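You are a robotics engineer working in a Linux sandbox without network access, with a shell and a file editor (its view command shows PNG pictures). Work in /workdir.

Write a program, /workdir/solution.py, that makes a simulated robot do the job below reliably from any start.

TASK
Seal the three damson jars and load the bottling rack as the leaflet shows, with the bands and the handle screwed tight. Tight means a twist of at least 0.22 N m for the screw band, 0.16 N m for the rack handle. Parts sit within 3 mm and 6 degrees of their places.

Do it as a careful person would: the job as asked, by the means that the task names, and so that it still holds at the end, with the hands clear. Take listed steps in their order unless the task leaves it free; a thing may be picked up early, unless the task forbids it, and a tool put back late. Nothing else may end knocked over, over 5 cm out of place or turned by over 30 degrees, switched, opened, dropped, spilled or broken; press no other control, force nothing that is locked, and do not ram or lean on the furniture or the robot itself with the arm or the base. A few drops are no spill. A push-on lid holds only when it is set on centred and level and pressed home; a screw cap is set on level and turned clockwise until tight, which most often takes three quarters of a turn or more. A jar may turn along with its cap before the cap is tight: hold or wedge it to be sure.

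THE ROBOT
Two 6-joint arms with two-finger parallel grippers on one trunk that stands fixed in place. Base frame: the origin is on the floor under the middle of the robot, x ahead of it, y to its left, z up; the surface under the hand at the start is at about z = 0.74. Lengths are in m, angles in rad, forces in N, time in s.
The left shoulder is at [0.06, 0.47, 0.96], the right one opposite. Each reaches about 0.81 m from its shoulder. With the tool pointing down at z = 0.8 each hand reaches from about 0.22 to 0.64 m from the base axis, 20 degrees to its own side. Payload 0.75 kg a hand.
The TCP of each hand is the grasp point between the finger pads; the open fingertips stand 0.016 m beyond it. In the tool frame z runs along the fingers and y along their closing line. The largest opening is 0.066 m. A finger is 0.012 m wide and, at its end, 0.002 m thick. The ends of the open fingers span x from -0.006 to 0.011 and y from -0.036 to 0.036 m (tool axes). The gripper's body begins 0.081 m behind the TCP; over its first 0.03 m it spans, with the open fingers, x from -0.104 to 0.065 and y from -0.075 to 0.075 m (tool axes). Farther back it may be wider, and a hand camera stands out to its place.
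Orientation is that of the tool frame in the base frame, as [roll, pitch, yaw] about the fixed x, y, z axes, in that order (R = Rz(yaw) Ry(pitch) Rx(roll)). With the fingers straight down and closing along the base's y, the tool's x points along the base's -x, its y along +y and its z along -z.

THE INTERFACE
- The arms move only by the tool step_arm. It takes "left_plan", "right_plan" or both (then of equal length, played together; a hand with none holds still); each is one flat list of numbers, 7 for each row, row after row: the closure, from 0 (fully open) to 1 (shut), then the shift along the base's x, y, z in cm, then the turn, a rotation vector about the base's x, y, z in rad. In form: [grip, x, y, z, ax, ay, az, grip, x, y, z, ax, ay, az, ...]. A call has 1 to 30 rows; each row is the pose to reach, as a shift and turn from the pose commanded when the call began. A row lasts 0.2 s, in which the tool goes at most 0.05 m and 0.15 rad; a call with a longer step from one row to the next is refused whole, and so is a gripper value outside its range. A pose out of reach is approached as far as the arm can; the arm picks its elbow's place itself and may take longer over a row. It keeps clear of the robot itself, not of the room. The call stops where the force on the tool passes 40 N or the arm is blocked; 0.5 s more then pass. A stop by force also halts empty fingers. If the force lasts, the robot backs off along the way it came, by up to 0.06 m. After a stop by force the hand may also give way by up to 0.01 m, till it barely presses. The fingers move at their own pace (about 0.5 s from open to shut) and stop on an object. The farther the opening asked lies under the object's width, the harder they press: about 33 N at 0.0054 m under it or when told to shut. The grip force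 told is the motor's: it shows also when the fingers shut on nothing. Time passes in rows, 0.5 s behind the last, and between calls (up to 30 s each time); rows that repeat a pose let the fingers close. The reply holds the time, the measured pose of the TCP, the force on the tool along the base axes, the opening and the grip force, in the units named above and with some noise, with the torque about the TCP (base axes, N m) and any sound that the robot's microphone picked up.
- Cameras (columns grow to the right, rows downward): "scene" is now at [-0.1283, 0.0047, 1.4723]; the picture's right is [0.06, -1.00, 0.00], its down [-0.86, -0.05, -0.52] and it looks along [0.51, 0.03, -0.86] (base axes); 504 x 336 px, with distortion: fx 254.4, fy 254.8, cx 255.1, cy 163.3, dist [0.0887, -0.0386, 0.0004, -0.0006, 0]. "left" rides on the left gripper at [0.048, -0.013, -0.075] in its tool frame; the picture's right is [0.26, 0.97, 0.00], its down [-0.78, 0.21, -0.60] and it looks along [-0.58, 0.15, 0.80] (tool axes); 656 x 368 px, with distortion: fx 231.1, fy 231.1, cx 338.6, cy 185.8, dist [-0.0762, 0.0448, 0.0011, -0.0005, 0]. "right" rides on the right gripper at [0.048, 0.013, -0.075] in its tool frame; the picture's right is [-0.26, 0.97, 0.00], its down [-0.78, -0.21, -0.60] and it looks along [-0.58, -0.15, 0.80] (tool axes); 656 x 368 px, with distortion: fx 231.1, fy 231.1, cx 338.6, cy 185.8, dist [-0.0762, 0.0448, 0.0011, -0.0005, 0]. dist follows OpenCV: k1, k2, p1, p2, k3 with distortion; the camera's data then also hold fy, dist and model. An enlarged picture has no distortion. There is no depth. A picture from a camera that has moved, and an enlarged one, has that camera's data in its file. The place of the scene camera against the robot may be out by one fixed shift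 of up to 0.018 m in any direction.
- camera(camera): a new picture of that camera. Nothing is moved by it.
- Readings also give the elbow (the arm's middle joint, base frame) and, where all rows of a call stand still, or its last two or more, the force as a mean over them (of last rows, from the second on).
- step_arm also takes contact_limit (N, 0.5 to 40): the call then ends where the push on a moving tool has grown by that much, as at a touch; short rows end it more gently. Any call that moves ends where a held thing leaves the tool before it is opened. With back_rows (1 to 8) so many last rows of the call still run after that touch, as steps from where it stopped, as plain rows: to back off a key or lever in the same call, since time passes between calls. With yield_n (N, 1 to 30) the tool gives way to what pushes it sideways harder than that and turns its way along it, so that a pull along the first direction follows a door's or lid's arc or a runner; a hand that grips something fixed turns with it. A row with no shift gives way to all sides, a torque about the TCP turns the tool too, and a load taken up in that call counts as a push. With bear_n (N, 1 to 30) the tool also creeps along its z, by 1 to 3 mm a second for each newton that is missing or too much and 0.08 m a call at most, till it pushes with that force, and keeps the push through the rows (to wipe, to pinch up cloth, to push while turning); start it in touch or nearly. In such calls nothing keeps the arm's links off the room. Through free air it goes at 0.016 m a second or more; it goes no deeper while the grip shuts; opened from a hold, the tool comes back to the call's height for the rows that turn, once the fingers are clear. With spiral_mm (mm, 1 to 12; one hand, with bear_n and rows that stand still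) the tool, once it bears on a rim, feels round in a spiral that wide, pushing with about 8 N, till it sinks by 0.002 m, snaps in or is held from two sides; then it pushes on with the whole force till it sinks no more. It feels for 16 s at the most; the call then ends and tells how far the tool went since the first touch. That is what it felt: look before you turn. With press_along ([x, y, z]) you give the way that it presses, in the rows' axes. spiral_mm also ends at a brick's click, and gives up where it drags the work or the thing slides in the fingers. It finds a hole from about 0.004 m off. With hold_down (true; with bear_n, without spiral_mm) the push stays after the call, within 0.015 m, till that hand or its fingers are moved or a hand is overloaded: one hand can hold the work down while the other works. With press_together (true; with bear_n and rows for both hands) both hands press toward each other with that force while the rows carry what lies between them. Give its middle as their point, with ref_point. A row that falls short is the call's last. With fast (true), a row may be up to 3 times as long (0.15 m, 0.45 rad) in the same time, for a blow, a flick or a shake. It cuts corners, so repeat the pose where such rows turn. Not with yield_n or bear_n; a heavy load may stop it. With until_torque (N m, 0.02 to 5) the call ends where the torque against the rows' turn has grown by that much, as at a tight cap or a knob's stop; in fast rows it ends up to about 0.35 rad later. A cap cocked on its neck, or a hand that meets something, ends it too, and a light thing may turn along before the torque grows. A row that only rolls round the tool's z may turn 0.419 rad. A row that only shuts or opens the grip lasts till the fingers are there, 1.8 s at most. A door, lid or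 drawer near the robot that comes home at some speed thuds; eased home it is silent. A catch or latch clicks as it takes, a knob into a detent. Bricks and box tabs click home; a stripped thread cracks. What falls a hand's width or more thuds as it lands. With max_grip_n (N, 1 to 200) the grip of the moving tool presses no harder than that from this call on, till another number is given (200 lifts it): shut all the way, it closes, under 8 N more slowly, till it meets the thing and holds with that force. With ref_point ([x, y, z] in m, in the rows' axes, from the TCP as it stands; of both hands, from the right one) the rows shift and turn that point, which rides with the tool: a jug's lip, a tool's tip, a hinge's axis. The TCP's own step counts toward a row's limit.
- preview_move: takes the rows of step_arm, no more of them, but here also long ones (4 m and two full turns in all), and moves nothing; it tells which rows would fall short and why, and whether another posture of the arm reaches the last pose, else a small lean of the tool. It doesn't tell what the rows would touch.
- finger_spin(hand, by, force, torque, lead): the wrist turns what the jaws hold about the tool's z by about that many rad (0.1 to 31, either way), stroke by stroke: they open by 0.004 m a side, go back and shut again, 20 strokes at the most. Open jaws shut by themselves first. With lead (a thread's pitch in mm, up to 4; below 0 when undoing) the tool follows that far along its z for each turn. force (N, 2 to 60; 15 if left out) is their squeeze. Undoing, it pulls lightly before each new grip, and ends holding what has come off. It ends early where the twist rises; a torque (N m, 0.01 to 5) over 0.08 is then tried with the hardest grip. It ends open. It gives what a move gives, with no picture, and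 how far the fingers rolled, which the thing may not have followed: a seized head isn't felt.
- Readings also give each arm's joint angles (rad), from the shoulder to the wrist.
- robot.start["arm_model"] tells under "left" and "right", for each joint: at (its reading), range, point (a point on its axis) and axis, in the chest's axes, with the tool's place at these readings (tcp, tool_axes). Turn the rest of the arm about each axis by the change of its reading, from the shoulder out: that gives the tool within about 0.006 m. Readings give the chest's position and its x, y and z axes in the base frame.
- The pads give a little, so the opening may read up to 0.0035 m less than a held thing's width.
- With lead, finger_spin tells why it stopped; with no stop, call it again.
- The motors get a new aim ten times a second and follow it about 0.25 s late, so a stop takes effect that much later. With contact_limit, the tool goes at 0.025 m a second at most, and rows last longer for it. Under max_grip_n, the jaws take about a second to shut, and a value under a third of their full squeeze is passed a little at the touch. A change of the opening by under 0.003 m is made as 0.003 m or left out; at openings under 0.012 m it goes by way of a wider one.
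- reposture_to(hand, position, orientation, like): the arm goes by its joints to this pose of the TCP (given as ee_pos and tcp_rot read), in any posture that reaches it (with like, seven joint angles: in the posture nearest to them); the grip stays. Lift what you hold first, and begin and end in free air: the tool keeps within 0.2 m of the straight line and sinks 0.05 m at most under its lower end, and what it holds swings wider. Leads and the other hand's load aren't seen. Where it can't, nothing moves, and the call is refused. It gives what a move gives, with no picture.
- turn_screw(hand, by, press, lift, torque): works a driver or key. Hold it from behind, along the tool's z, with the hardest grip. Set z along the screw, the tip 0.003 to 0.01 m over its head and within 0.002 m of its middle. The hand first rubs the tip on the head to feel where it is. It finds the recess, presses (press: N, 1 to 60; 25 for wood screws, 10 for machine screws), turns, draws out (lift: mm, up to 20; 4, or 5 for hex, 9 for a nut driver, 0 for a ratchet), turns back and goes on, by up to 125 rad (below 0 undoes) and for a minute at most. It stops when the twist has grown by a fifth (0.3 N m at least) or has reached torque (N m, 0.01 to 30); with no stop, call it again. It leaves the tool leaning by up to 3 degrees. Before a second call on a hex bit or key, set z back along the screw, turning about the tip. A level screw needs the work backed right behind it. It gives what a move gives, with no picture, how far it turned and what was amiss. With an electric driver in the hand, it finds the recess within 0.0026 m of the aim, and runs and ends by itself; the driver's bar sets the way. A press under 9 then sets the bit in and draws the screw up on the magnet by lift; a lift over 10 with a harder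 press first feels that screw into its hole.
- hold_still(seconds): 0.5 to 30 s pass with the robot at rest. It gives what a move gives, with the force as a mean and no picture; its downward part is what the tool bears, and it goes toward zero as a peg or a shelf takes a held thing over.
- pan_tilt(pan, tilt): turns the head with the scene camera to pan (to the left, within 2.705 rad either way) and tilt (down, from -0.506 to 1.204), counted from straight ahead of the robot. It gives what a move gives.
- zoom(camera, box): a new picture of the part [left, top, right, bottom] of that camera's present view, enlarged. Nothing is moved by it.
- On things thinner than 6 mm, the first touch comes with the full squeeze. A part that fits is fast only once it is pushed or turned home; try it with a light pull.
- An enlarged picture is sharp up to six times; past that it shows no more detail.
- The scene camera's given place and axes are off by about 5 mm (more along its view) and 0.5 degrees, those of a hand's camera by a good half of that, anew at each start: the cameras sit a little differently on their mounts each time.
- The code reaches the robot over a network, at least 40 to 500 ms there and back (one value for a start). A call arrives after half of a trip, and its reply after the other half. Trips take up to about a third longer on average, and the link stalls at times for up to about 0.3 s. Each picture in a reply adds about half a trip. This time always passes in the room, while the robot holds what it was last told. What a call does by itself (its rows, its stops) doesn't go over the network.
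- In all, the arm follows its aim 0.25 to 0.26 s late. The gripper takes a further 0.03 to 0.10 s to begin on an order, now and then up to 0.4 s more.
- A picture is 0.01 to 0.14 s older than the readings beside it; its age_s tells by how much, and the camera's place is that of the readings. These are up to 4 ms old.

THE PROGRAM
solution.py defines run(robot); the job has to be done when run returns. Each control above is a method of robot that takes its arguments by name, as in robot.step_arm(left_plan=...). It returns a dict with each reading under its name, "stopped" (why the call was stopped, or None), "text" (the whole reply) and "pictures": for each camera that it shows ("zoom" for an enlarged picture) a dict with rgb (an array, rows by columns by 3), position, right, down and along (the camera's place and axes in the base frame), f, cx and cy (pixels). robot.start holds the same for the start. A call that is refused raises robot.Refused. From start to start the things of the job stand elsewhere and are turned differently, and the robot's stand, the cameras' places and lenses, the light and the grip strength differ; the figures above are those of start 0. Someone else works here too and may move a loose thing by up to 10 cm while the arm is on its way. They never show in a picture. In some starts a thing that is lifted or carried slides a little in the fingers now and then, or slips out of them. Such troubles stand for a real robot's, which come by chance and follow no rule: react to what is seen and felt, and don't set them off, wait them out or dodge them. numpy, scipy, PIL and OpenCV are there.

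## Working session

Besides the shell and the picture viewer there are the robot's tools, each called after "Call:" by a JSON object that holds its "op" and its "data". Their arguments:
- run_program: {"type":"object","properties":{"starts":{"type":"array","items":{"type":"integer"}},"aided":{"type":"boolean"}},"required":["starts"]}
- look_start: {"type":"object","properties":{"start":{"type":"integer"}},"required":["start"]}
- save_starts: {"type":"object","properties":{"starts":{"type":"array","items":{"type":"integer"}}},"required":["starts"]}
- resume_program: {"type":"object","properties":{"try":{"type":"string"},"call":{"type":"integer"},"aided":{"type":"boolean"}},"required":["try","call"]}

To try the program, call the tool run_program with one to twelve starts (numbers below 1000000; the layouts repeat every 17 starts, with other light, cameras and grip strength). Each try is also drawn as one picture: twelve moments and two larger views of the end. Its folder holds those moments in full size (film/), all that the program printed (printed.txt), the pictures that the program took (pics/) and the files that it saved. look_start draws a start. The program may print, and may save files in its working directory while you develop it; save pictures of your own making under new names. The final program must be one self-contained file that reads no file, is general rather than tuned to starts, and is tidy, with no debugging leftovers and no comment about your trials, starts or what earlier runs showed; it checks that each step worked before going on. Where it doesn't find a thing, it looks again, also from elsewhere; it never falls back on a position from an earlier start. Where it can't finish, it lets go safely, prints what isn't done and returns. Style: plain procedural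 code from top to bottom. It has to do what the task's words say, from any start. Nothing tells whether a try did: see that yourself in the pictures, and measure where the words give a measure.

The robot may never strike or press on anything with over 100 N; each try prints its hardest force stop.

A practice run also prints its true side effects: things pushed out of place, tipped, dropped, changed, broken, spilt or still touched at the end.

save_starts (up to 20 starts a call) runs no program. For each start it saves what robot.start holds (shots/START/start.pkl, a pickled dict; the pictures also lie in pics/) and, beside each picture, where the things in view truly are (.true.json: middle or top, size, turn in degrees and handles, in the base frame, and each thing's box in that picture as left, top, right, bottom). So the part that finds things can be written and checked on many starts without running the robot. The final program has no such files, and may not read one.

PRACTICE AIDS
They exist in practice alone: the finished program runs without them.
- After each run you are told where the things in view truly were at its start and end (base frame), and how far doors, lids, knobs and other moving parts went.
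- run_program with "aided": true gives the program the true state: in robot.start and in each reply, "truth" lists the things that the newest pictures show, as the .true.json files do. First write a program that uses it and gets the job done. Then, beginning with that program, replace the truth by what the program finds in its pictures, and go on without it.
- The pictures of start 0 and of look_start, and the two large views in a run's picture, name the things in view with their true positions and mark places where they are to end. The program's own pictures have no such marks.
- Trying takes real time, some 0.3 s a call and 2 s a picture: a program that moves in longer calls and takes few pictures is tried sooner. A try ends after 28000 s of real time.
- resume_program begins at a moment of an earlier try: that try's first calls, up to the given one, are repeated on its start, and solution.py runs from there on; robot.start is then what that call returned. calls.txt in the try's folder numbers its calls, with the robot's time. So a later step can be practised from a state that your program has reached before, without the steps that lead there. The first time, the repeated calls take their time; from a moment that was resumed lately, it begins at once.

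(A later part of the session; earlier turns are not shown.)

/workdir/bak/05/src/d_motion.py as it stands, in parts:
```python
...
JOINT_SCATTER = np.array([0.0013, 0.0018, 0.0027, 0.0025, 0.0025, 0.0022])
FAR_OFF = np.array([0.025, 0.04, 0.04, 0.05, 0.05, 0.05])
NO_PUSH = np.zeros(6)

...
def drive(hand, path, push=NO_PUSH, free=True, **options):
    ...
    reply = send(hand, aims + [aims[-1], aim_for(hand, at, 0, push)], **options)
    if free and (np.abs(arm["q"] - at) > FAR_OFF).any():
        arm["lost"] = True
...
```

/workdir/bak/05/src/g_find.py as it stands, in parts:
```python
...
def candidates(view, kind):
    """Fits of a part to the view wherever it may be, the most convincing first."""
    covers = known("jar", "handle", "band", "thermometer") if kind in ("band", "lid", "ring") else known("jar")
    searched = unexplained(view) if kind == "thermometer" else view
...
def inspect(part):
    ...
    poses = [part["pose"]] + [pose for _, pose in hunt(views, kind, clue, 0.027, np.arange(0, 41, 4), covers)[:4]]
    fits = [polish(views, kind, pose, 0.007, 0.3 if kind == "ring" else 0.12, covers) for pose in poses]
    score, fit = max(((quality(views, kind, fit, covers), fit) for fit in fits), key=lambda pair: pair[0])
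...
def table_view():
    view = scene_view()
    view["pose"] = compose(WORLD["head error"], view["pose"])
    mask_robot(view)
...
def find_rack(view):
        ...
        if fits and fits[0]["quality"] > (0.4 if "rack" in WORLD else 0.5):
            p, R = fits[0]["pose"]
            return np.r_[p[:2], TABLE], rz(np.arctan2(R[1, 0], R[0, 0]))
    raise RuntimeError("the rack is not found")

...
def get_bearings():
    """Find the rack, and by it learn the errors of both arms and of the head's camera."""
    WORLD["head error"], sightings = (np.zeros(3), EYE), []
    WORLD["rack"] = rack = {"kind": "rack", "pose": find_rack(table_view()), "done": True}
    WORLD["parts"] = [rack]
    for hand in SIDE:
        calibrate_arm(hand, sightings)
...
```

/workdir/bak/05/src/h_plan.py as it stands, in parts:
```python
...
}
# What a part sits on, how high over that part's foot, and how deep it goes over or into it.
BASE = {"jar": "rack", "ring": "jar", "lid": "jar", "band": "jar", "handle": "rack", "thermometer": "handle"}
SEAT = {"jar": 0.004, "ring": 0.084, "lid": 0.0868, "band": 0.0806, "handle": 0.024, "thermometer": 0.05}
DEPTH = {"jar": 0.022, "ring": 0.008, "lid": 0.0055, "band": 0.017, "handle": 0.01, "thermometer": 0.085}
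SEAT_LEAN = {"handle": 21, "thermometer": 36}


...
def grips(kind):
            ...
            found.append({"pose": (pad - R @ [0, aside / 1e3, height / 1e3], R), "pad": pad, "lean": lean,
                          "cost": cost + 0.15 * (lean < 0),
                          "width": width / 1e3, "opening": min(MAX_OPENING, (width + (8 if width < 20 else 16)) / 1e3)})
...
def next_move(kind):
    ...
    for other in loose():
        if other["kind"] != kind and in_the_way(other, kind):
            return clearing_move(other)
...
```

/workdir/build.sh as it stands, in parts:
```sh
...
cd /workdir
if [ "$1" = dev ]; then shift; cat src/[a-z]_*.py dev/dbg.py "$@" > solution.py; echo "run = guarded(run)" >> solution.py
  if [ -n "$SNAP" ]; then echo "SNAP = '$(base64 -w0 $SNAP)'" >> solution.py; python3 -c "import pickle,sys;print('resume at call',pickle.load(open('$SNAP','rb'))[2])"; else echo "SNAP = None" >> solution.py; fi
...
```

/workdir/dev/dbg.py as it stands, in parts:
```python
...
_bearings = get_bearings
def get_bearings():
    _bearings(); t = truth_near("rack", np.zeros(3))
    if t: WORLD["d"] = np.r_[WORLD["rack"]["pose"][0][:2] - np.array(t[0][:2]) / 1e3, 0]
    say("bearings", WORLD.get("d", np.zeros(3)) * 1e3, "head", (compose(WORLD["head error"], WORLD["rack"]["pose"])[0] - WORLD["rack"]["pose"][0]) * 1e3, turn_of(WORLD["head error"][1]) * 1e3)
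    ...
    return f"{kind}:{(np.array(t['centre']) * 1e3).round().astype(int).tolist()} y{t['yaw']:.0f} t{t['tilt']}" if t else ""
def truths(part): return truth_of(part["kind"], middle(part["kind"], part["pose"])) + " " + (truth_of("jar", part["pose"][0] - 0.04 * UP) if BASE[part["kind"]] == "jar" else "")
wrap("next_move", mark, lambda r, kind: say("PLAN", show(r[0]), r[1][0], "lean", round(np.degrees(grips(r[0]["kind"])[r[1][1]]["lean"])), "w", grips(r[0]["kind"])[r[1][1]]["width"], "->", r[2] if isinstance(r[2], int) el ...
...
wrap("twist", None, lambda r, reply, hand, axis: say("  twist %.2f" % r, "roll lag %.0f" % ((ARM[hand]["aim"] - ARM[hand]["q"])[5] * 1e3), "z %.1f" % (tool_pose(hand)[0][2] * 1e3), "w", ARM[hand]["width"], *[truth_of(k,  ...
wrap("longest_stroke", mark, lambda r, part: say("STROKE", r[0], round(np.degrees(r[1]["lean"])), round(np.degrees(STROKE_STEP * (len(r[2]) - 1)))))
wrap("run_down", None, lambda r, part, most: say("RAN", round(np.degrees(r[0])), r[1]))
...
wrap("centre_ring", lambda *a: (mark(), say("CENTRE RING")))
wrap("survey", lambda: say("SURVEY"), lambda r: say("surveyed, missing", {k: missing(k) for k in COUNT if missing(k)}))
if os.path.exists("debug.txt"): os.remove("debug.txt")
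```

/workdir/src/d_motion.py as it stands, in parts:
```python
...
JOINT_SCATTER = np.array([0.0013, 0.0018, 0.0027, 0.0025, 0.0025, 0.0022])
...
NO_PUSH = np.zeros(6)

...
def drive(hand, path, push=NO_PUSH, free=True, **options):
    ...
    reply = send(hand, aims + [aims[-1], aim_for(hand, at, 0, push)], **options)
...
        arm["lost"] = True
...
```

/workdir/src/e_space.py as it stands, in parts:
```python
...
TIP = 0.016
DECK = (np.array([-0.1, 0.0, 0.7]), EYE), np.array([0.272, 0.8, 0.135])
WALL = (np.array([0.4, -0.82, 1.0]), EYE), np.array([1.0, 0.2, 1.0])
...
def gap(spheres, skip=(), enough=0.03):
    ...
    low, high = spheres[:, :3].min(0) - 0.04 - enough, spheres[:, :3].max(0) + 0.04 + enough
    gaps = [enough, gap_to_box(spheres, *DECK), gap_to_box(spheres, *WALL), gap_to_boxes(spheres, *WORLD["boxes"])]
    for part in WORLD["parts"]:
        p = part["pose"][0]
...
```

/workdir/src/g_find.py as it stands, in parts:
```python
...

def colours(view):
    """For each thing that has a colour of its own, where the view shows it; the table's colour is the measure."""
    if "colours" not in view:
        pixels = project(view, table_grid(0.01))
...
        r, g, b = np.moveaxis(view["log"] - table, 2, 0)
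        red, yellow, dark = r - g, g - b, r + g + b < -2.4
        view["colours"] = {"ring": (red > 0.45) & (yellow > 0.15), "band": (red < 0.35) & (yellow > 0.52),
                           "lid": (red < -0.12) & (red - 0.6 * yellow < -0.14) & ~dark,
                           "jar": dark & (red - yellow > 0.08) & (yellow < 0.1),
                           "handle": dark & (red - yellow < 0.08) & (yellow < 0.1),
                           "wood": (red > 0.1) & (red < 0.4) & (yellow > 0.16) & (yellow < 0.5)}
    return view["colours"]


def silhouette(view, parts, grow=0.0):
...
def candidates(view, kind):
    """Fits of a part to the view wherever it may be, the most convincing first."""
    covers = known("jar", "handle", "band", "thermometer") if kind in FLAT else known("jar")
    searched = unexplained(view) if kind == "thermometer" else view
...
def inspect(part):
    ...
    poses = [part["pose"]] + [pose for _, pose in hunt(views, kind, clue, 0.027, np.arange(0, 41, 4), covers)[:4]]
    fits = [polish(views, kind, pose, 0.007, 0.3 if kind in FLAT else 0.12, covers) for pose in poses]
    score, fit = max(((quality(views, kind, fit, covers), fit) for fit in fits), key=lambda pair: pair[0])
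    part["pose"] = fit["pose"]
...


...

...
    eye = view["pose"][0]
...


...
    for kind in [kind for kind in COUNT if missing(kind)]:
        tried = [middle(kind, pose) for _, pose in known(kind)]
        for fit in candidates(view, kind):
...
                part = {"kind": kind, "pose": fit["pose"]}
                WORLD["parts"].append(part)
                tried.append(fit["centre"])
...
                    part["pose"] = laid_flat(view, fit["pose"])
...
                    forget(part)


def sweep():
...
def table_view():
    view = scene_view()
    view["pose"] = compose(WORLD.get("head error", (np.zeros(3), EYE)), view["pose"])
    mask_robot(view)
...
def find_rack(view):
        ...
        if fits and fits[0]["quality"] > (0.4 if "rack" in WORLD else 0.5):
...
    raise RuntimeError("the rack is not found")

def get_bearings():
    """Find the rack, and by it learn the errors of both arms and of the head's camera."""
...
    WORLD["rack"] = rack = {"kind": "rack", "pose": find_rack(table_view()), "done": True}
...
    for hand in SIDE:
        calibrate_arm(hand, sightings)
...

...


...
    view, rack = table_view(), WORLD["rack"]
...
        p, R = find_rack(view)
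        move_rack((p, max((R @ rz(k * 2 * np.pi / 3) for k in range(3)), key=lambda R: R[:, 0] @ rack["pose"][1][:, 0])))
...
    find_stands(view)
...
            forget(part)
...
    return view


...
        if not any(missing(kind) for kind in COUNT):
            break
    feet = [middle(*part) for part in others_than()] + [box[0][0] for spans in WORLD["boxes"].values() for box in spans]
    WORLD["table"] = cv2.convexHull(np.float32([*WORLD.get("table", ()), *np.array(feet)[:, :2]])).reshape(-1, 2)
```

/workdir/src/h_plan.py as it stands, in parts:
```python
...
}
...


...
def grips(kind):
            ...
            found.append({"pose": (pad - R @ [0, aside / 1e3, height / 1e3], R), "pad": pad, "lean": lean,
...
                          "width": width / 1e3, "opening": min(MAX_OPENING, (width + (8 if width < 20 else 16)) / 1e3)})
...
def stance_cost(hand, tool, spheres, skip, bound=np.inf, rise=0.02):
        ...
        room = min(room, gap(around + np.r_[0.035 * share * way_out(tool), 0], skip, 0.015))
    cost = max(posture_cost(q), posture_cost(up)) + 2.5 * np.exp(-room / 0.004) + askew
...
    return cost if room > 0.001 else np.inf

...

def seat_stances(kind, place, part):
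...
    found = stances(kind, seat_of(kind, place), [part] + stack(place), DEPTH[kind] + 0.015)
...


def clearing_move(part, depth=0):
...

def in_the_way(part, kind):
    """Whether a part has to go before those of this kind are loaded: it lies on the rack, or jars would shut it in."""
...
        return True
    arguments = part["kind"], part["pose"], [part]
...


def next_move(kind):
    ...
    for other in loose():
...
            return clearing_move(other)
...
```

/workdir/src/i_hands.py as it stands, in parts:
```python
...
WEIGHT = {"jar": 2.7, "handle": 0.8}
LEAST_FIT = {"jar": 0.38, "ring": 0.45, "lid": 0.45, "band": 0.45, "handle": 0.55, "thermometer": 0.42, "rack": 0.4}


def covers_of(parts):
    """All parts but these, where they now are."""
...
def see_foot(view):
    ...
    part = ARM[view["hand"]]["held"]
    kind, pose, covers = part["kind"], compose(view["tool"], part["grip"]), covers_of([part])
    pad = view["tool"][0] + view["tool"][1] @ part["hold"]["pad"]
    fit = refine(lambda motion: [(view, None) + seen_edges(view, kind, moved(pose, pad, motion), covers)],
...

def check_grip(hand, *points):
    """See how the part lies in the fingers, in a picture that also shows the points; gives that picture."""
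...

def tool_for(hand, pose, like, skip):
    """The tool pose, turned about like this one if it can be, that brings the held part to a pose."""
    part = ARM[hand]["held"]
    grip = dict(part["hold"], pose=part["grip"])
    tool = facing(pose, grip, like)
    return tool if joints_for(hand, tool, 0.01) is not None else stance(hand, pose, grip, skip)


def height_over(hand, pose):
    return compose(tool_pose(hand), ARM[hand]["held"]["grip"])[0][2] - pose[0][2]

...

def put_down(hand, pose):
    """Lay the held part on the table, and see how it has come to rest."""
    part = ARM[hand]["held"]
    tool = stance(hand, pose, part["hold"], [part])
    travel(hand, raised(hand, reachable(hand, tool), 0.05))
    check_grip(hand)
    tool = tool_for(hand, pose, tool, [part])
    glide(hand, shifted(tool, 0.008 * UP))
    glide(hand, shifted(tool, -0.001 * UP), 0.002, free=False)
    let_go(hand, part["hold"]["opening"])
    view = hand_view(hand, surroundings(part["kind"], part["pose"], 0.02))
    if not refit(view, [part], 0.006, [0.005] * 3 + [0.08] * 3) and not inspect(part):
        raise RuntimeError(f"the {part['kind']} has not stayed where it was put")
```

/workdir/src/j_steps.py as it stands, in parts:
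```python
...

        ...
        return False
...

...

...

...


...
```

```bash
cd /workdir && diff -rq src bak/05/src 2>&1 | head -3; ls bak/05 | head -20; cat > src/g_cups.py <<'EOF'


# ---------------------------------------------------------------- the places in the rack

STEPS = ("jar", "ring", "lid", "band", "handle", "thermometer")
FLAT = ("ring", "lid", "band")
LONG = ("handle", "thermometer")
PLACES = CUPS + [np.zeros(3)]
# What a part sits on, how high over that part's foot, how deep it goes over or into it, and how far it screws down.
BASE = {"jar": "rack", "ring": "jar", "lid": "ring", "band": "lid", "handle": "rack", "thermometer": "handle"}
SEAT = {"jar": 0.004, "ring": 0.084, "lid": 0.0028, "band": -0.0062, "handle": 0.024, "thermometer": 0.05}
DEPTH = {"jar": 0.022, "ring": 0.008, "lid": 0.0055, "band": 0.017, "handle": 0.01, "thermometer": 0.085}
THREAD = {"band": 0.0048, "handle": 0.0035}


def loose(*kinds):
    return [part for part in WORLD["parts"] if not part.get("done") and (part["kind"] in kinds or not kinds)]


def stack(place):
    """The parts that are in a cup (0, 1, 2) or on the stud (3), from the bottom up."""
    return sorted((part for part in WORLD["parts"] if part.get("place") == place), key=lambda part: STEPS.index(part["kind"]))


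def open_places(kind):
    """The places that are ready for a part of this kind."""
    places, below = ((3,), LONG.index(kind)) if kind in LONG else ((0, 1, 2), STEPS.index(kind))
    return [place for place in places if len(stack(place)) == below]


def base_of(kind, place):
    return WORLD["rack"] if BASE[kind] == "rack" else next(part for part in stack(place) if part["kind"] == BASE[kind])


def seat_of(kind, place):
    """The pose in which a part is put in a place."""
    p, R = base_of(kind, place)["pose"]
    return p + R @ (SEAT[kind] * UP + (PLACES[place] if BASE[kind] == "rack" else 0)), EYE


def levelled(pose):
    return np.r_[pose[0][:2], TABLE], rz(np.arctan2(pose[1][1, 0], pose[1][0, 0]))


def move_rack(pose):
    """Take the rack to have this pose, and all that is in it to be in its place."""
    WORLD["rack"]["pose"] = pose
    for place in range(len(PLACES)):
        for part in stack(place):
            sunk = THREAD[part["kind"]] if part.get("tight") else 0.0
            part["pose"] = seat_of(part["kind"], place)[0] - sunk * UP, pose[1]


def forget(part):
    WORLD["parts"] = [other for other in WORLD["parts"] if other is not part]


def others_than(*skip):
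    """Kind and pose of the parts that are not in a hand, but for these."""
    return [(part["kind"], part["pose"]) for part in WORLD["parts"]
            if not part.get("hand") and not any(part is other for other in skip)]
EOF
cat > tmp/e40.py <<'EOF'
exec(open('/workdir/tmp/ed.py').read())
# ---- motion
sub('d_motion.py','FAR_OFF = np.array([0.025, 0.04, 0.04, 0.05, 0.05, 0.05])\n','FAR_OFF = np.array([0.025] * 3 + [0.12] * 3)  # m and rad by which a free tool never misses its goal\n')
sub('d_motion.py','if free and (np.abs(arm["q"] - at) > FAR_OFF).any():','if free and (np.abs(jacobian(hand, at) @ (arm["q"] - at)) > FAR_OFF).any():')
sub('e_space.py','np.array([0.272, 0.8, 0.135])','np.array([0.272, 0.8, 0.135])')
# ---- find
g='g_find.py'
fun(g,'others_than','')
fun(g,'forget','')
fun(g,'move_rack','')
fun(g,'colours','''
def colours(view):
    """For each thing that has a colour of its own, where the view shows it; the table's colour is the measure."""
    if "colours" not in view:
        pixels = project(view, table_grid(0.01))
        bare = in_view(dict(view, mask=view["mask"] | silhouette(view, others_than(), 0.003)), pixels)
        table = np.median(sample(view["log"], pixels)[bare if bare.sum() > 10 else in_view(view, pixels)], axis=0)
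        r, g, b = np.moveaxis(view["log"] - table, 2, 0)
        red, yellow, dark = r - g, g - b, r + g + b < -2.4
        view["colours"] = {"ring": (red > 0.45) & (yellow > 0.15), "band": (red < 0.35) & (yellow > 0.52),
                           "lid": (red < -0.12) & (red - 0.6 * yellow < -0.14) & ~dark,
                           "jar": dark & (red - yellow > 0.08) & (yellow < 0.1),
                           "handle": dark & (red - yellow < 0.08) & (yellow < 0.1),
                           "wood": (red > 0.1) & (red < 0.4) & (yellow > 0.16) & (yellow < 0.5)}
    return view["colours"]
''')
sub(g,'''if kind in ("band", "lid", "ring") else known("jar")''','''if kind in FLAT else known("jar")''')
sub(g,'''0.3 if kind == "ring" else 0.12, covers) for pose in poses]''','''0.3 if kind in FLAT else 0.12, covers) for pose in poses]''')
sub(g,'''    part["pose"] = fit["pose"]
    return score > 0.4
''','''    part["pose"] = fit["pose"]
    return score > (0.3 if kind == "jar" else 0.4)
''')
fun(g,'gather','''
def at_open_seat(view, kind, centre):
    """Whether what the view shows at this point may rather be a part that sits in a place thought to be empty."""
    eye = view["pose"][0]
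    return any(norm(cross(unit(centre - eye), middle(kind, seat_of(kind, place)) - eye)) < 0.025 for place in open_places(kind))


def gather(view, wary):
    """Add the missing parts that this view shows; when wary, even those that should simply stand are inspected."""
    for kind in [kind for kind in COUNT if missing(kind)]:
        tried = [middle(kind, pose) for _, pose in known(kind)]
        for fit in candidates(view, kind):
            new = all(norm(fit["centre"] - centre) > 1.4 * RADIUS[kind] for centre in tried)
            likely = fit["quality"] > (0.5 if kind in ("ring", "thermometer") else 0.33)
            if missing(kind) and new and likely and not at_open_seat(view, kind, fit["centre"]):
                part = {"kind": kind, "pose": fit["pose"]}
                WORLD["parts"].append(part)
                tried.append(fit["centre"])
                if kind == "ring" and abs(fit["pose"][1][2, 2]) > 0.995 and not wary:
                    part["pose"] = laid_flat(view, fit["pose"])
                elif (wary or kind in TILTS) and not inspect(part):
                    forget(part)
''')
sub(g,'''compose(WORLD["head error"], view["pose"])''','''compose(WORLD.get("head error", (np.zeros(3), EYE)), view["pose"])''')
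sub(g,'''            p, R = fits[0]["pose"]
            return np.r_[p[:2], TABLE], rz(np.arctan2(R[1, 0], R[0, 0]))
''','''            return levelled(fits[0]["pose"])
''')
sub(g,'''    WORLD["head error"], sightings = (np.zeros(3), EYE), []
    WORLD["rack"] = rack = {"kind": "rack", "pose": find_rack(table_view()), "done": True}
    WORLD["parts"] = [rack]
''','''    WORLD["parts"], sightings = [], []
    WORLD["rack"] = rack = {"kind": "rack", "pose": find_rack(table_view()), "done": True}
    WORLD["parts"].append(rack)
''')
fun(g,'survey','''
def gone(view, part):
    """Whether a loose part is plainly no longer where it was."""
    kind, covers = part["kind"], others_than(part)
    shown = in_view(view, seen_edges(view, kind, part["pose"], covers)[1]).sum()
    fit = align([view], [(kind, part["pose"])], [0.005, 0.005, 0.0003] + [0.01] * 3, 0.008, covers)
    seen = quality([view], kind, fit, covers) > 0.35 and norm(fit["motion"][:3]) < 0.009
    return not seen and shown > 0.6 * len(seen_edges(view, kind, part["pose"])[1])


def survey(wary):
    """See from the head where the rack is, which parts have gone and where the missing ones are; gives that view."""
    view, rack = table_view(), WORLD["rack"]
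    move_rack(levelled(rack["pose"]))
    fit = align([view], [("rack", rack["pose"])], [0.005, 0.005, 0.001, 0.002, 0.002, 0.03], 0.015, others_than(rack))
    if fit["good"] < 0.45:
        p, R = find_rack(view)
        move_rack((p, max((R @ rz(k * 2 * np.pi / 3) for k in range(3)), key=lambda R: R[:, 0] @ rack["pose"][1][:, 0])))
    elif norm(fit["motion"][:2]) > 0.003:
        move_rack(levelled(fit["pose"]))
    find_stands(view)
    for part in loose():
        if at_open_seat(view, part["kind"], middle(part["kind"], part["pose"])) or gone(view, part):
            forget(part)
    gather(view, wary)
    return view


def search_table(wary):
    """Look with the hands for the parts that are still missing, and note how far the table is known to reach."""
    for view in sweep() if any(missing(kind) for kind in COUNT) else ():
        gather(view, wary)
        if not any(missing(kind) for kind in COUNT):
            break
    feet = [middle(*part) for part in others_than()] + [box[0][0] for spans in WORLD["boxes"].values() for box in spans]
    WORLD["table"] = cv2.convexHull(np.float32([*WORLD.get("table", ()), *np.array(feet)[:, :2]])).reshape(-1, 2)
''')
# ---- plan
h='h_plan.py'
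sub(h,'''# What a part sits on, how high over that part's foot, and how deep it goes over or into it.
BASE = {"jar": "rack", "ring": "jar", "lid": "jar", "band": "jar", "handle": "rack", "thermometer": "handle"}
SEAT = {"jar": 0.004, "ring": 0.084, "lid": 0.0868, "band": 0.0806, "handle": 0.024, "thermometer": 0.05}
DEPTH = {"jar": 0.022, "ring": 0.008, "lid": 0.0055, "band": 0.017, "handle": 0.01, "thermometer": 0.085}
SEAT_LEAN = {"handle": 21, "thermometer": 36}
''','''# The angles between which the hand's camera sees both a part and the seat that it goes into.
SEAT_LEAN = {"jar": (-46, 36), "handle": (-1, 21), "thermometer": (-1, 36)}
''')
sub(h,'''"cost": cost + 0.15 * (lean < 0),''','''"cost": cost + 0.15 * (lean < 0) + 2 * max(0, -lean - 0.25) * (kind in FLAT),''')
sub(h,'''2.5 * np.exp(-room / 0.004) + askew
''','''2.5 * np.exp(-room / 0.004) + askew
    cost += 300 * max(0.0, -headroom(around))
''')
for name in ('loose','stack','open_places','base_of','seat_of'): fun(h,name,'')
fun(h,'seat_stances','''
def seat_stances(kind, place, part):
    """The costs of the grips that can seat a part."""
    found = stances(kind, seat_of(kind, place), [part] + stack(place), DEPTH[kind] + 0.015)
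    leans, (least, most) = [np.degrees(grip["lean"]) for grip in grips(kind)], SEAT_LEAN.get(kind, (-90, 90))
    return {key: cost * (3 if kind == "handle" else 1.5) for key, cost in found.items() if least < leans[key[1]] < most}
''')
fun(h,'in_the_way','''
def in_the_way(part, kind):
    """Whether a part has to go before those of this kind are loaded: it lies on the rack, or jars would shut it in."""
    lowered = carried(shifted(part["pose"], -0.004 * UP), part_spheres(part["kind"]))
    if any(other.get("done") and gap_to_part(lowered, other["kind"], other["pose"]) < 0 for other in WORLD["parts"]):
        return True
    arguments = part["kind"], part["pose"], [part]
    return part["kind"] != kind == "jar" and not with_full_rack(stances, *arguments) and bool(stances(*arguments))
''')
sub(h,'''if other["kind"] != kind and in_the_way(other, kind):''','''if in_the_way(other, kind):''')
EOF
python3 tmp/e40.py && sed -n '/choosing the next move/,+6p' src/h_plan.py; grep -n "106" -r runs/035_start106/debug.txt | grep -i refus | head -3; grep -i "refused" runs/035_start106/debug.txt | cut -c1-400 | head
```

```text
dev
src
# ---------------------------------------------------------------- choosing the next move

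def lying_on(part):
    """The loose parts that lie over this one."""
    def covered(a, b):
        eye = a["pose"][0] + 50 * UP
        p, R = b["pose"]
```

```bash
cd /workdir && grep -n "PRINT\|STOPPED\|REPLY" runs/035_start106/debug.txt | cut -c1-420 | head -20; grep -n "PRINT\|STOPPED\|REPLY" runs/035_start110/debug.txt | cut -c1-420 | head
```

```text
96:[249] REPLY left hand out of reach, approached as far as the arm can row 3 (row 3: the arm would meet the robot's body; short by 0.016 m and 0.0 rad)
98:[249] PRINT Trying again: the left arm was stopped: out of reach.
151:[358] PRINT Trying again: the jar is not where it was.
323:[681] PRINT Trying again: the lid does not sit right.
343:[714] PRINT Trying again: the jar is not where it was.
371:[764] PRINT Trying again: the lid cannot be reached.
384:[785] PRINT Trying again: the lid cannot be reached.
397:[804] PRINT Trying again: the lid cannot be reached.
410:[823] PRINT Trying again: the lid cannot be reached.
423:[842] PRINT Trying again: the lid cannot be reached.
436:[861] PRINT Giving up: the lid cannot be reached. Not done: lid, band, handle, thermometer.
438:[861] PRINT done jjjllrrr t None real 1947 cpu 183 pictures 118
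3:[22] PRINT Giving up: the left arm has not got where it was sent. Not done: jar, ring, lid, band, handle, thermometer.
5:[25] PRINT done  t 33.5 real 39 cpu 5 pictures 1
```

```bash
cd /workdir && sed -n 88,98p runs/035_start106/debug.txt | cut -c1-250; python3 tmp/q3.py 106 246 250 | cut -c1-250; cat > tmp/s1.py <<'EOF'
exec(open('/workdir/dev/vis.py').read())
L=loadlog(findrun('035_start106')); useworld(L)
for c in L['log'][245:250]:
    q=c['arm']['left']['aim']; 
    for nm,qq in (('aim',q),('q',c['arm']['left']['q'])):
        s=carried(forward('left',qq),hand_spheres(0.02)); i=np.argmin([gap_to_box(x[None],*DECK) for x in s])
        print(c['n'],nm,forward('left',qq)[0],'deck gap nominal %.4f'%gap_to_box(s,*DECK),s[i],'true %.4f'%gap_to_box(carried(tool_pose('left',qq),hand_spheres(0.02)),*DECK))
c=L['log'][248]; print(c['name'],np.array(c['args']['left_plan']).reshape(-1,7))
EOF
python3 tmp/s1.py
```

```text
[230] CENTRE RING
[233]   fit v47 jar good 0.46 n 503 motion [-5.8  0.7  3.3 -0.2 -3.2 -0. ] at [282.9  69.7 794.9]
[235]   fit v48 jar good 0.55 n 468 motion [ 0.2 -0.  -3.1  4.1 -2.   0.1] at [283.2  69.7 791.7]
[244]   fit v49 ring good 0.88 n 297 motion [ 2.2 -2.3 -0.5  9.3 -0.9 -0.4] at [284.6  67.1 830.4]
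[244] SITS True ring [ 2.3 -2.3 -0.5] tilt 0.5 ring:[275, 69, 829] y-136 t0 jar:[276, 68, 790] y22 t0
[244] snap 244
[244] PLAN handle [334, -166, 765] tilt 97 err [1.2, 1.7, 0.6] t97 left lean 65 w 0.034 -> (array([310. , 285.5, 754.1]), array([0., 1., 0.]))
[248]   fit v50 handle good 0.88 n 205 motion [ -2.8  -0.5  -1.3 -15.1 -10.5   2.5] at [ 331.7 -166.   763.3]
[249] REPLY left hand out of reach, approached as far as the arm can row 3 (row 3: the arm would meet the robot's body; short by 0.016 m and 0.0 rad)
[249] TRACE RuntimeError ['load:2153', 'make_move:2130', 'take:1785', 'grasp:1764', 'reach_round:1751', 'travel:798', 'drive:576', 'send:548']
[249] PRINT Trying again: the left arm was stopped: out of reach.
246 l 30 [300.2 -39.7 895.1] z [ 0.33 -0.16 -0.93] lag [  3.  -0. -21.  -2.   5.  -8.] F [-0.7, 2.7, 0.4] w 0.0499 0.0 
247 l 23 [ 285.4 -111.1  821.9] z [ 0.45 -0.32 -0.83] lag [ -3. -27. -12.   0.  -2.  -4.] F [0.7, -0.5, -1.2] w 0.0499 0.2 
249 l 5 [ 292.6 -117.7  805.8] z [ 0.46 -0.33 -0.82] lag [ -1. -28.  -9.  -4.  -2.  -1.] F [-0.9, 7.6, 6.5] w 0.0499 0.1 
246 aim [0.28 0.07 0.89] deck gap nominal 0.1029 [0.26 0.07 0.89 0.  ] true 0.1048
246 q [ 0.3  -0.04  0.89] deck gap nominal 0.1054 [ 0.19 -0.04  0.97  0.03] true 0.1116
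247 aim [ 0.3  -0.04  0.9 ] deck gap nominal 0.1114 [ 0.19 -0.04  0.98  0.03] true 0.1176
247 q [ 0.28 -0.11  0.82] deck gap nominal 0.0153 [ 0.2  -0.01  0.87  0.03] true 0.0169
248 aim [ 0.29 -0.12  0.84] deck gap nominal 0.0310 [ 0.2  -0.02  0.89  0.03] true 0.0326
248 q [ 0.28 -0.11  0.82] deck gap nominal 0.0153 [ 0.2  -0.01  0.87  0.03] true 0.0169
249 aim [ 0.29 -0.12  0.84] deck gap nominal 0.0310 [ 0.2  -0.02  0.89  0.03] true 0.0326
249 q [ 0.29 -0.12  0.81] deck gap nominal 0.0077 [ 0.21 -0.02  0.85  0.03] true 0.0094
250 aim [ 0.29 -0.12  0.83] deck gap nominal 0.0196 [ 0.21 -0.03  0.87  0.03] true 0.0213
250 q [ 0.29 -0.12  0.81] deck gap nominal 0.0081 [ 0.21 -0.02  0.85  0.03] true 0.0098
step_arm [[ 0.24  0.06 -0.01 -1.05  0.01  0.    0.  ]
 [ 0.24  0.47 -0.34 -3.14  0.01 -0.    0.  ]
 [ 0.24  0.8  -0.63 -5.02 -0.   -0.01  0.  ]
 [ 0.24  0.8  -0.63 -5.02 -0.   -0.01  0.  ]
 [ 0.24  0.65 -0.84 -3.79 -0.02 -0.01  0.  ]]
```

```bash
cd /workdir && cat > tmp/e41.py <<'EOF'
exec(open('/workdir/tmp/ed.py').read())
sub('e_space.py','''    gaps = [enough, gap_to_box(spheres, *DECK), gap_to_box(spheres, *WALL), gap_to_boxes(spheres, *WORLD["boxes"])]
''','''    gaps = [enough, gap_to_box(spheres, *DECK) - 0.01, gap_to_box(spheres, *WALL), gap_to_boxes(spheres, *WORLD["boxes"])]
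''')
i='i_hands.py'
sub(i,'''"thermometer": 0.42, "rack": 0.4}''','''"thermometer": 0.42, "rack": 0.55}''')
fun(i,'covers_of','''
def covers_of(part):
    """All parts but this one, where they now are."""
    return [(other["kind"], compose(tool_pose(other["hand"]), other["grip"]) if other.get("hand") else other["pose"])
            for other in WORLD["parts"] if other is not part]
''')
fun(i,'refit','''
def refit(view, part, search, spread, reach=0.001, sway=0.0):
    """Find a part again near where it is thought to be; tells whether it is there.

    With sway (rad), it is also tried leaning by that much.
    """
    kind, pose, covers = part["kind"], part["pose"], covers_of(part)
    fit = align([view], [(kind, pose)], spread, search, covers, reach)
    if sway and fit["good"] < 0.8:
        leaning = polish([view], kind, pose, search, sway, covers)
        fit = leaning if leaning["good"] > fit["good"] + 0.1 else fit
    if fit["good"] < LEAST_FIT[kind] or fit["count"] < 40:
        return False
    part["pose"] = fit["pose"]
    return True


def see_rack(view):
    """Find the rack again, and with it all that it holds; tells whether it is seen."""
    rack = WORLD["rack"]
    before, rack["pose"] = rack["pose"], levelled(rack["pose"])
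    if refit(view, rack, 0.012, [0.004, 0.004, 0.0015, 0.004, 0.004, 0.02], 0.0007):
        move_rack(rack["pose"])
        return True
    rack["pose"] = before
    return False
''')
fun(i,'reach_round','''
def close_in(hand, tool, pad):
    """Bring the open jaws straight in from close by; gives how far off they end, in units of what is to be expected."""
    settle(hand, shifted(tool, 0.02 * way_out(tool)), pad, [0.0015, 0.0015, 0.003, 0.03], 3)
    glide(hand, shifted(tool, 0.002 * UP), 0.005, free=False)
    return settle(hand, tool, pad, [0.0015, 0.0015, 0.001, 0.03], 5)


def reach_round(hand, part, grip, tool):
    """Look at a part from close by and bring the open jaws round it, the tool being turned about like tool."""
    kind = part["kind"]
    sway = 0.06 if kind in TILTS or part["pose"][1][2, 2] < 0.998 else 0.01
    spread = [0.01, 0.01, 0.004 if part.get("done") else 0.002, sway, sway, sway]
    park(OTHER[hand])
    set_jaws(hand, grip["opening"])
    for tolerance in (4, 8):
        for distance, search in ((0.06, 0.02), (0.022, 0.004)):
            q = joints_for(hand, shifted(tool, distance * way_out(tool)))
            travel(hand, reachable(hand, shifted(tool, 0.035 * way_out(tool))) if q is None else q)
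            if not refit(hand_view(hand, surroundings(kind, part["pose"], search + 0.003)), part, search, spread):
                if not part.get("done"):
                    forget(part)
                raise RuntimeError(f"the {kind} is not where it was")
            tool = facing(part["pose"], grip, tool)
        if close_in(hand, tool, grip["pad"]) < tolerance:
            return
        glide(hand, shifted(tool, 0.03 * way_out(tool)), 0.007, free=False)
    raise RuntimeError(f"the fingers do not get round the {kind}")
''')
sub(i,'''compose(view["tool"], part["grip"]), covers_of([part])
''','''compose(view["tool"], part["grip"]), covers_of(part)
''')
fun(i,'check_grip','''
def see_held(view):
    """Learn how the held part has slid, and swung about the jaws' closing line; tells whether it is seen."""
    part, (p, R) = ARM[view["hand"]]["held"], view["tool"]
    kind, pose, covers = part["kind"], compose(view["tool"], part["grip"]), covers_of(part)
    if kind == "jar":
        best = align([view], [(kind, pose)], [0.001] * 3 + [0.02] * 3, 0.0, covers)
    else:
        best = {"good": -1.0}
        for swung in (0.0, 0.15, -0.15, 0.3, -0.3, 0.45, -0.45):
            trial = moved(pose, p + R @ part["hold"]["pad"], np.r_[0, 0, 0, swung * R[:, 1]])
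            fit = align([view], [(kind, trial)], [0.003] * 3 + [0.06] * 3, 0.007, covers, 0.002)
            best = fit if fit["good"] > best["good"] + 0.07 else best
            if best["good"] > 0.75:
                break
    seen = best["good"] > LEAST_FIT[kind] and best["count"] >= 40
    part["pose"] = best["pose"] if seen else pose
    part["grip"] = compose(invert(view["tool"]), part["pose"])
    return seen


def check_grip(hand, points=(), needed=True):
    """See how the part lies in the fingers, in a picture that also shows the points; gives that picture."""
    part = ARM[hand]["held"]
    view = hand_view(hand, np.vstack([surroundings(part["kind"], compose(tool_pose(hand), part["grip"]), 0.01), *points]))
    if not holds(hand, part["hold"]):
        raise RuntimeError(f"the {part['kind']} has slipped")
    if not see_held(view) and needed and part["kind"] != "jar":
        raise RuntimeError(f"the {part['kind']} is not in the fingers as it was")
    return view
''')
fun(i,'tool_for','''
def tool_for(hand, pose, like, skip):
    """The tool pose, turned about like this one if it can be, that brings the held part to a pose; or None."""
    part = ARM[hand]["held"]
    grip = dict(part["hold"], pose=part["grip"])
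    tool = facing(pose, grip, like)
    if joints_for(hand, tool, 0.01) is not None and angle(tool[1][:, 2], like[1][:, 2]) < 0.15:
        return tool
    return best_stance(hand, pose, grip, skip)[1]
''')
fun(i,'put_down','''
def put_down(hand, pose):
    """Lay the held part on the table, and see how it has come to rest."""
    part = ARM[hand]["held"]
    tool = stance(hand, pose, part["hold"], [part])
    travel(hand, raised(hand, reachable(hand, tool), 0.05))
    check_grip(hand, needed=False)
    tool = tool_for(hand, pose, tool, [part]) or tool
    tool = shifted(tool, -headroom(carried(compose(tool, part["grip"]), part_spheres(part["kind"]))) * UP)
    glide(hand, shifted(tool, 0.008 * UP))
    glide(hand, shifted(tool, -0.001 * UP), 0.002, free=False)
    let_go(hand, part["hold"]["opening"])
    view = hand_view(hand, surroundings(part["kind"], part["pose"], 0.02))
    if not refit(view, part, 0.006, [0.005] * 3 + [0.08] * 3) and not inspect(part):
        forget(part)
        raise RuntimeError(f"the {part['kind']} has not stayed where it was put")
''')
j='j_steps.py'
fun(j,'bases','''
def foot_of(place):
    """Points round a place in the rack, whose picture shows enough of the rack to locate it."""
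    p, R = WORLD["rack"]["pose"]
    return p + R @ PLACES[place] + lattice([-40, 40], [-40, 40], [0, 26])


def see_seat(view, kind, place):
    """Locate the rack and then, more exactly, the part that one of this kind goes on; tells whether it is found."""
    base, by_rack = base_of(kind, place), see_rack(view)
    if base is WORLD["rack"]:
        return by_rack
    if by_rack:
        return refit(view, base, 0.003, [0.0015, 0.0015, 0.0006] + [0.004] * 3, 0.0007) or kind in FLAT
    return refit(view, base, 0.008, [0.004, 0.004, 0.001] + [0.004] * 3, 0.0007)
''')
fun(j,'look_over','''
def look_over(hand, place, tool, rises, close=False):
    """Hold the part over its seat, by one of the rises, and see both; gives the tool pose that seats it."""
    part = ARM[hand]["held"]
    kind, base = part["kind"], base_of(part["kind"], place)
    rim = seat_of(kind, place)[0] + DEPTH[kind] * UP
    look_from(hand, tool, rises, base, rim, 0.018 if close else 0.05)
    view = check_grip(hand, np.vstack([foot_of(place), rim + lattice([-35, 35], [-35, 35], 0)]))
    if not see_seat(view, kind, place):
        raise RuntimeError(f"the {base['kind']} is not where it was")
    if close:
        rim = seat_of(kind, place)[0] + DEPTH[kind] * UP
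        ends = np.array([rim, part["pose"][0]])[:, None] + lattice([-18, 18], [-18, 18], [-14, 10])
        view = hand_view(hand, ends.reshape(-1, 3))
        refit(view, base, 0.0, [0.001, 0.001, 0.0002, 0.0005, 0.0005, 0.002], 0.0005)
        see_foot(view)
    tool = tool_for(hand, seat_of(kind, place), tool, [part] + stack(place))
    if tool is None:
        raise RuntimeError(f"the {kind} cannot be put in as it lies in the fingers")
    return tool
''')
sub(j,'''    glide(hand, shifted(tool, -0.003 * UP), 0.004, free=False)
''','''    glide(hand, shifted(tool, -0.002 * UP), 0.004, free=False)
''')
sub(j,'''(0.007 if kind == "jar" else 0.004)''','''(0.007 if kind == "jar" else 0.0045)''')
fun(j,'sits','''
def sits(hand, part, place):
    """Look whether a part that was let go sits level and centred in its place."""
    kind = part["kind"]
    part["pose"] = seat = seat_of(kind, place)
    top = seat[0] + HEIGHT[kind] * UP
    if in_sight(hand, ARM[hand]["q"], kind, seat, top) < 0.75:
        look_from(hand, tool_pose(hand), (0.0, 0.025), part, top)
    view = hand_view(hand, np.vstack([surroundings(kind, seat, 0.015), foot_of(place)]))
    see_rack(view)
    part["pose"], sway = seat_of(kind, place), 0.005 if kind == "jar" else 0.08
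    if not refit(view, part, 0.003 if kind == "jar" else 0.007, [0.003] * 3 + [sway] * 3, 0.001, 0.3 * (kind in FLAT)):
        raise RuntimeError(f"the {kind} is not seen in its place")
    return in_place(part, place)
''')
sub(j,'''    _, hand, grip, tool = min(choices, key=lambda choice: choice[0])
    reach_round(hand, jar, grip, tool)
    set_jaws(hand, 0.05, 10)
''','''    cost, hand, grip, tool = min(choices, key=lambda choice: choice[0])
    if cost == np.inf:
        raise RuntimeError("the ring cannot be centred")
    park(OTHER[hand])
    set_jaws(hand, MAX_OPENING)
    travel(hand, reachable(hand, shifted(tool, 0.035 * way_out(tool))))
    before = jar["pose"][0]
    see_rack(hand_view(hand, foot_of(place)))
    if close_in(hand, shifted(tool, jar["pose"][0] - before), grip["pad"]) < 5:
        set_jaws(hand, 0.05, 10)
''')
fun(j,'put_in','''
def put_in(hand, place):
    """Put the held part in its place, let go and check it."""
    part = ARM[hand]["held"]
    kind = part["kind"]
    tool = stance(hand, seat_of(kind, place), part["hold"], [part] + stack(place), DEPTH[kind] + 0.015)
    if BASE[kind] == "rack":
        tool = look_over(hand, place, tool, np.array([0.11, 0.13]) - SEAT[kind])
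    for offset in TRIES:
        rises = DEPTH[kind] + np.array([0.01, 0.02] if kind in LONG else [0.018, 0.035, 0.055])
        tool = look_over(hand, place, tool, rises, kind in LONG)
        if kind == "ring":
            hold_over_lip(hand, tool, place)
            break
        if lower(hand, shifted(tool, PLAY[kind] * offset), seat_of(kind, place)):
            if kind == "jar" or check_grip(hand, needed=False) and in_place(part, place):
                break
        glide(hand, shifted(tool, (DEPTH[kind] + 0.008) * UP), 0.004, free=False)
    else:
        raise RuntimeError(f"the {kind} does not go into its place")
    let_go(hand, part["hold"]["opening"])
    if not accept(hand, part, place):
        raise RuntimeError(f"the {kind} does not sit right")
''')
fun(j,'adopt','''
def shows(view, kind, place):
    """Whether the head's view has this kind's colour, if it has one, where it would sit in a place."""
    inside = silhouette(view, [(kind, seat_of(kind, place))]) & ~view["mask"] & ~silhouette(view, known(kind))
    return kind not in colours(view) or colours(view)[kind][inside].sum() > 0.08 * inside.sum()


def adopt(view, kind):
    """Have a close look at the places that are thought to be empty, but may hold a missing part of this kind."""
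    for place in open_places(kind):
        if missing(kind) and shows(view, kind, place):
            part = {"kind": kind, "pose": seat_of(kind, place)}
            WORLD["parts"].append(part)
            top = part["pose"][0] + HEIGHT[kind] * UP
            choices = [(hand, q) for hand in SIDE for q in viewpoints(hand, top, 0.17, 0.115)]
            hand, q = min(choices, key=lambda choice: posture_cost(choice[1]))
            park(OTHER[hand])
            travel(hand, q)
            try:
                accept(hand, part, place)
            except RuntimeError:
                forget(part)
                back_off()
''')
sub(j,'''BAND_THREAD = 10.8  # rad: more than a band turns before it meets the lid
''','''BAND_THREAD = 10.8  # rad: more than a band turns before it meets the lid
WRENCH_STEP = {"band": 0.04, "handle": 0.02}
''')
fun(j,'longest_stroke','''
def strokes(part):
    """For each hand and grip that can turn a seated part, the tool poses of its longest stroke; the best first."""
    skip, pose = stack(part["place"]), (part["pose"][0], EYE)
    found = [(hand, grip, best_stroke(hand, pose, grip, skip)) for hand in SIDE for grip in grips(part["kind"])
             if 0 <= grip["lean"] < 0.8 and grip["cost"] < 1]
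    found = [stroke for stroke in found if len(stroke[2]) >= 4]
    if not found:
        raise RuntimeError(f"the {part['kind']} cannot be turned")
    return sorted(found, key=lambda stroke: -len(stroke[2]) * (1 - stroke[1]["lean"]))
''')
sub(j,'''    hand, grip, tools = longest_stroke(part)
    tool = grasp(hand, part, grip, tools[0], RUNNING_GRIP''','''    hand, grip, tools = strokes(part)[0]
    tool = grasp(hand, part, grip, tools[0], RUNNING_GRIP''')
fun(j,'tighten','''
def wrenched(part, tool, side, step, wedged=True):
    """The tool's pose and the part's axis after so many steps of tightening.

    A jar would turn along with its band, so it is tilted towards one of the jaws (side) till it wedges in its cup.
    """
    pivot = np.r_[part["pose"][0][:2], TABLE + 0.015]
    tilt = np.radians(min(10.5 + 0.3 * step, 15)) if wedged and part["kind"] == "band" else 0.0
    hinge = side * unit(cross(UP, rz(-0.3) @ tool[1][:, 1]))
    pose = moved(tool, pivot, np.r_[0, 0, 0, -step * WRENCH_STEP[part["kind"]] * UP])
    return moved(pose, pivot, np.r_[0.03 * np.sin(min(tilt, 0.12)) * UP, tilt * hinge]), turn(tilt * hinge) @ UP


def wrench_stance(part):
    """The hand, grip, tool pose and side with most room for tightening; a jar is best tilted towards the rack's middle."""
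    inward, skip, choices = (WORLD["rack"]["pose"][0] - part["pose"][0]) * [1, 1, 0], stack(part["place"]), []
    for hand, grip, tools in strokes(part)[:4]:
        spheres = hand_spheres(grip["width"])
        for tool, side in itertools.product(tools[1:-1], (1, -1)):
            costs = [stance_cost(hand, wrenched(part, tool, side, step)[0], spheres, skip, rise=0.005) for step in (0, 8, 16, 24)]
            toward = side * rz(-0.3) @ tool[1][:, 1] @ inward / norm(CUPS[0])
            cost = np.minimum(costs, [np.inf, 16, 8, 4]) @ [0.25] * 4 if False else np.minimum(costs, [np.inf, 24, 12, 6]).mean()
            choices.append((cost + 2 * grip["lean"] - toward, hand, grip, tool, side))
    cost, *best = min(choices, key=lambda choice: choice[0])
    if cost == np.inf:
        raise RuntimeError(f"the {part['kind']} cannot be tightened")
    return best


def tighten(part):
    """Turn a part on in small steps till its twist is reached; gives the hand if it was, or else None."""
    hand, grip, tool, side = wrench_stance(part)
    tool, tight, reached = grasp(hand, part, grip, tool, 200), False, 0
    for step in range(36):
        pose, axis = wrenched(part, tool, side, step)
        q = joints_for(hand, pose)
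        if tight or q is None or gap(arm_spheres(hand, q, tool_spheres(hand)), stack(part["place"])) < 0:
            break
        reply, reached = glide(hand, pose, 0.004, push=press(8), free=False), step
        tight = step > 0 and twist(reply, hand, axis) > TIGHT[part["kind"]]
    q = joints_for(hand, wrenched(part, tool, side, max(0, reached - 1), False)[0])
    glide(hand, tool if q is None else tool_pose(hand, q), 0.004, free=False)
    let_go(hand, grip["opening"])
    return hand if tight else None
''')
sub(j,'''np.minimum(costs, [np.inf, 16, 8, 4]) @ [0.25] * 4 if False else ''','')
fun(j,'screw','''
def screw(part):
    """Screw a band or the handle down and tight, and see that it is level and has gone down its thread."""
    kind, place = part["kind"], part["place"]
    left = BAND_THREAD if kind == "band" else 40.0
    for _ in range(16):
        turned, risen = run_down(part, left)
        left -= turned
        if risen or left < 0.2:
            hand, left = tighten(part), max(left, 2.5)
            if hand and not sits(hand, part, place):
                raise RuntimeError(f"the {kind} sits askew")
            if hand and (kind == "handle" or part["pose"][0][2] < seat_of(kind, place)[0][2] - 0.002):
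                part["tight"] = True
                return
    raise RuntimeError(f"the {kind} does not get tight")
''')
k='k_main.py'
sub(k,'''STEPS = ("jar", "ring", "lid", "band", "handle", "thermometer")
MOST_FAILURES = 8
''','''MOST_FAILURES = 10
''')
src=open('/workdir/src/k_main.py').read()
import re
m=re.search(r'^def back_off\(.*?(?=^\n\n(?=\S)|\Z)',src,re.S|re.M); back=m.group(0)
fun(k,'back_off','')
open('/workdir/src/i_hands.py','a').write('\n\n'+back)
fun(k,'load','''
def take_stock(kind, wary):
    """Empty the hands and see where everything is, parts of this kind in the rack included."""
    back_off()
    empty_hands()
    if "head error" not in WORLD:
        get_bearings()
    for part in slack(kind):
        forget(part)
    adopt(survey(wary), kind)
    search_table(wary)


def load(kind):
    """Put all parts of a kind in their places; after a failure, look at everything anew and go on."""
    failures, in_doubt = 0, missing(kind)
    for _ in range(50):
        if not slack(kind) and not open_places(kind):
            return
        try:
            if in_doubt:
                take_stock(kind, "table" in WORLD)
                in_doubt = False
            elif slack(kind):
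                screw(slack(kind)[0])
            else:
                make_move(kind)
        except TROUBLE as trouble:
            failures, in_doubt = failures + 1, True
            if failures > MOST_FAILURES:
                raise
            print(f"Trying again: {trouble}.")
    raise RuntimeError(f"the {kind} does not get to its place")
''')
sub(k,'''        get_bearings()
        survey()
        while''','''        while''')
d='dev/dbg.py'
sub(d,'''if BASE[part["kind"]] == "jar" else''','''if part["kind"] in FLAT else''')
sub(d,'''wrap("longest_stroke", mark, lambda r, part: say("STROKE", r[0], round(np.degrees(r[1]["lean"])), round(np.degrees(STROKE_STEP * (len(r[2]) - 1)))))''',
'''wrap("strokes", mark, lambda r, part: say("STROKE", r[0][0], round(np.degrees(r[0][1]["lean"])), round(np.degrees(STROKE_STEP * (len(r[0][2]) - 1)))))
wrap("wrench_stance", None, lambda r, part: say("WRENCH", r[0], round(np.degrees(r[1]["lean"])), "toward %.2f" % (r[3] * rz(-0.3) @ r[2][1][:, 1] @ ((WORLD["rack"]["pose"][0] - part["pose"][0]) * [1, 1, 0]) / 0.0662)))
wrap("shows", None, lambda r, view, kind, place: say("SHOWS", r, kind, place, "v", view.get("id")))
wrap("gone", None, lambda r, view, part: r and say("GONE", show(part)))
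wrap("close_in", None, lambda r, *a: r > 2.5 and say("  closed in %.1f" % r))''')
sub(d,'''wrap("survey", lambda: say("SURVEY"), lambda r: say("surveyed, missing", {k: missing(k) for k in COUNT if missing(k)}))''',
'''wrap("survey", lambda wary: say("SURVEY", wary), lambda r, wary: say("surveyed, missing", {k: missing(k) for k in COUNT if missing(k)}))
wrap("search_table", None, lambda r, wary: say("searched, missing", {k: missing(k) for k in COUNT if missing(k)}))''')
EOF
python3 tmp/e41.py && ./build.sh dev && grep -n "SEAT_LEAN\|covers_of\|longest_stroke\|bases(" src/*.py dev/dbg.py dev/resume.py; cat dev/resume.py; (python3 -m pyflakes solution.py 2>&1 || true) | head
```

```text
2455 solution.py
src/h_plan.py:21:SEAT_LEAN = {"jar": (-46, 36), "handle": (-1, 21), "thermometer": (-1, 36)}
src/h_plan.py:190:    leans, (least, most) = [np.degrees(grip["lean"]) for grip in grips(kind)], SEAT_LEAN.get(kind, (-90, 90))
src/i_hands.py:10:def covers_of(part):
src/i_hands.py:21:    kind, pose, covers = part["kind"], part["pose"], covers_of(part)
src/i_hands.py:152:    kind, pose, covers = part["kind"], compose(view["tool"], part["grip"]), covers_of(part)
src/i_hands.py:162:    kind, pose, covers = part["kind"], compose(view["tool"], part["grip"]), covers_of(part)
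def run(robot):
    restore(robot)
    for kind in STEPS: load(kind)
    for hand in SIDE: park(hand)
python3.13: No module named pyflakes
```

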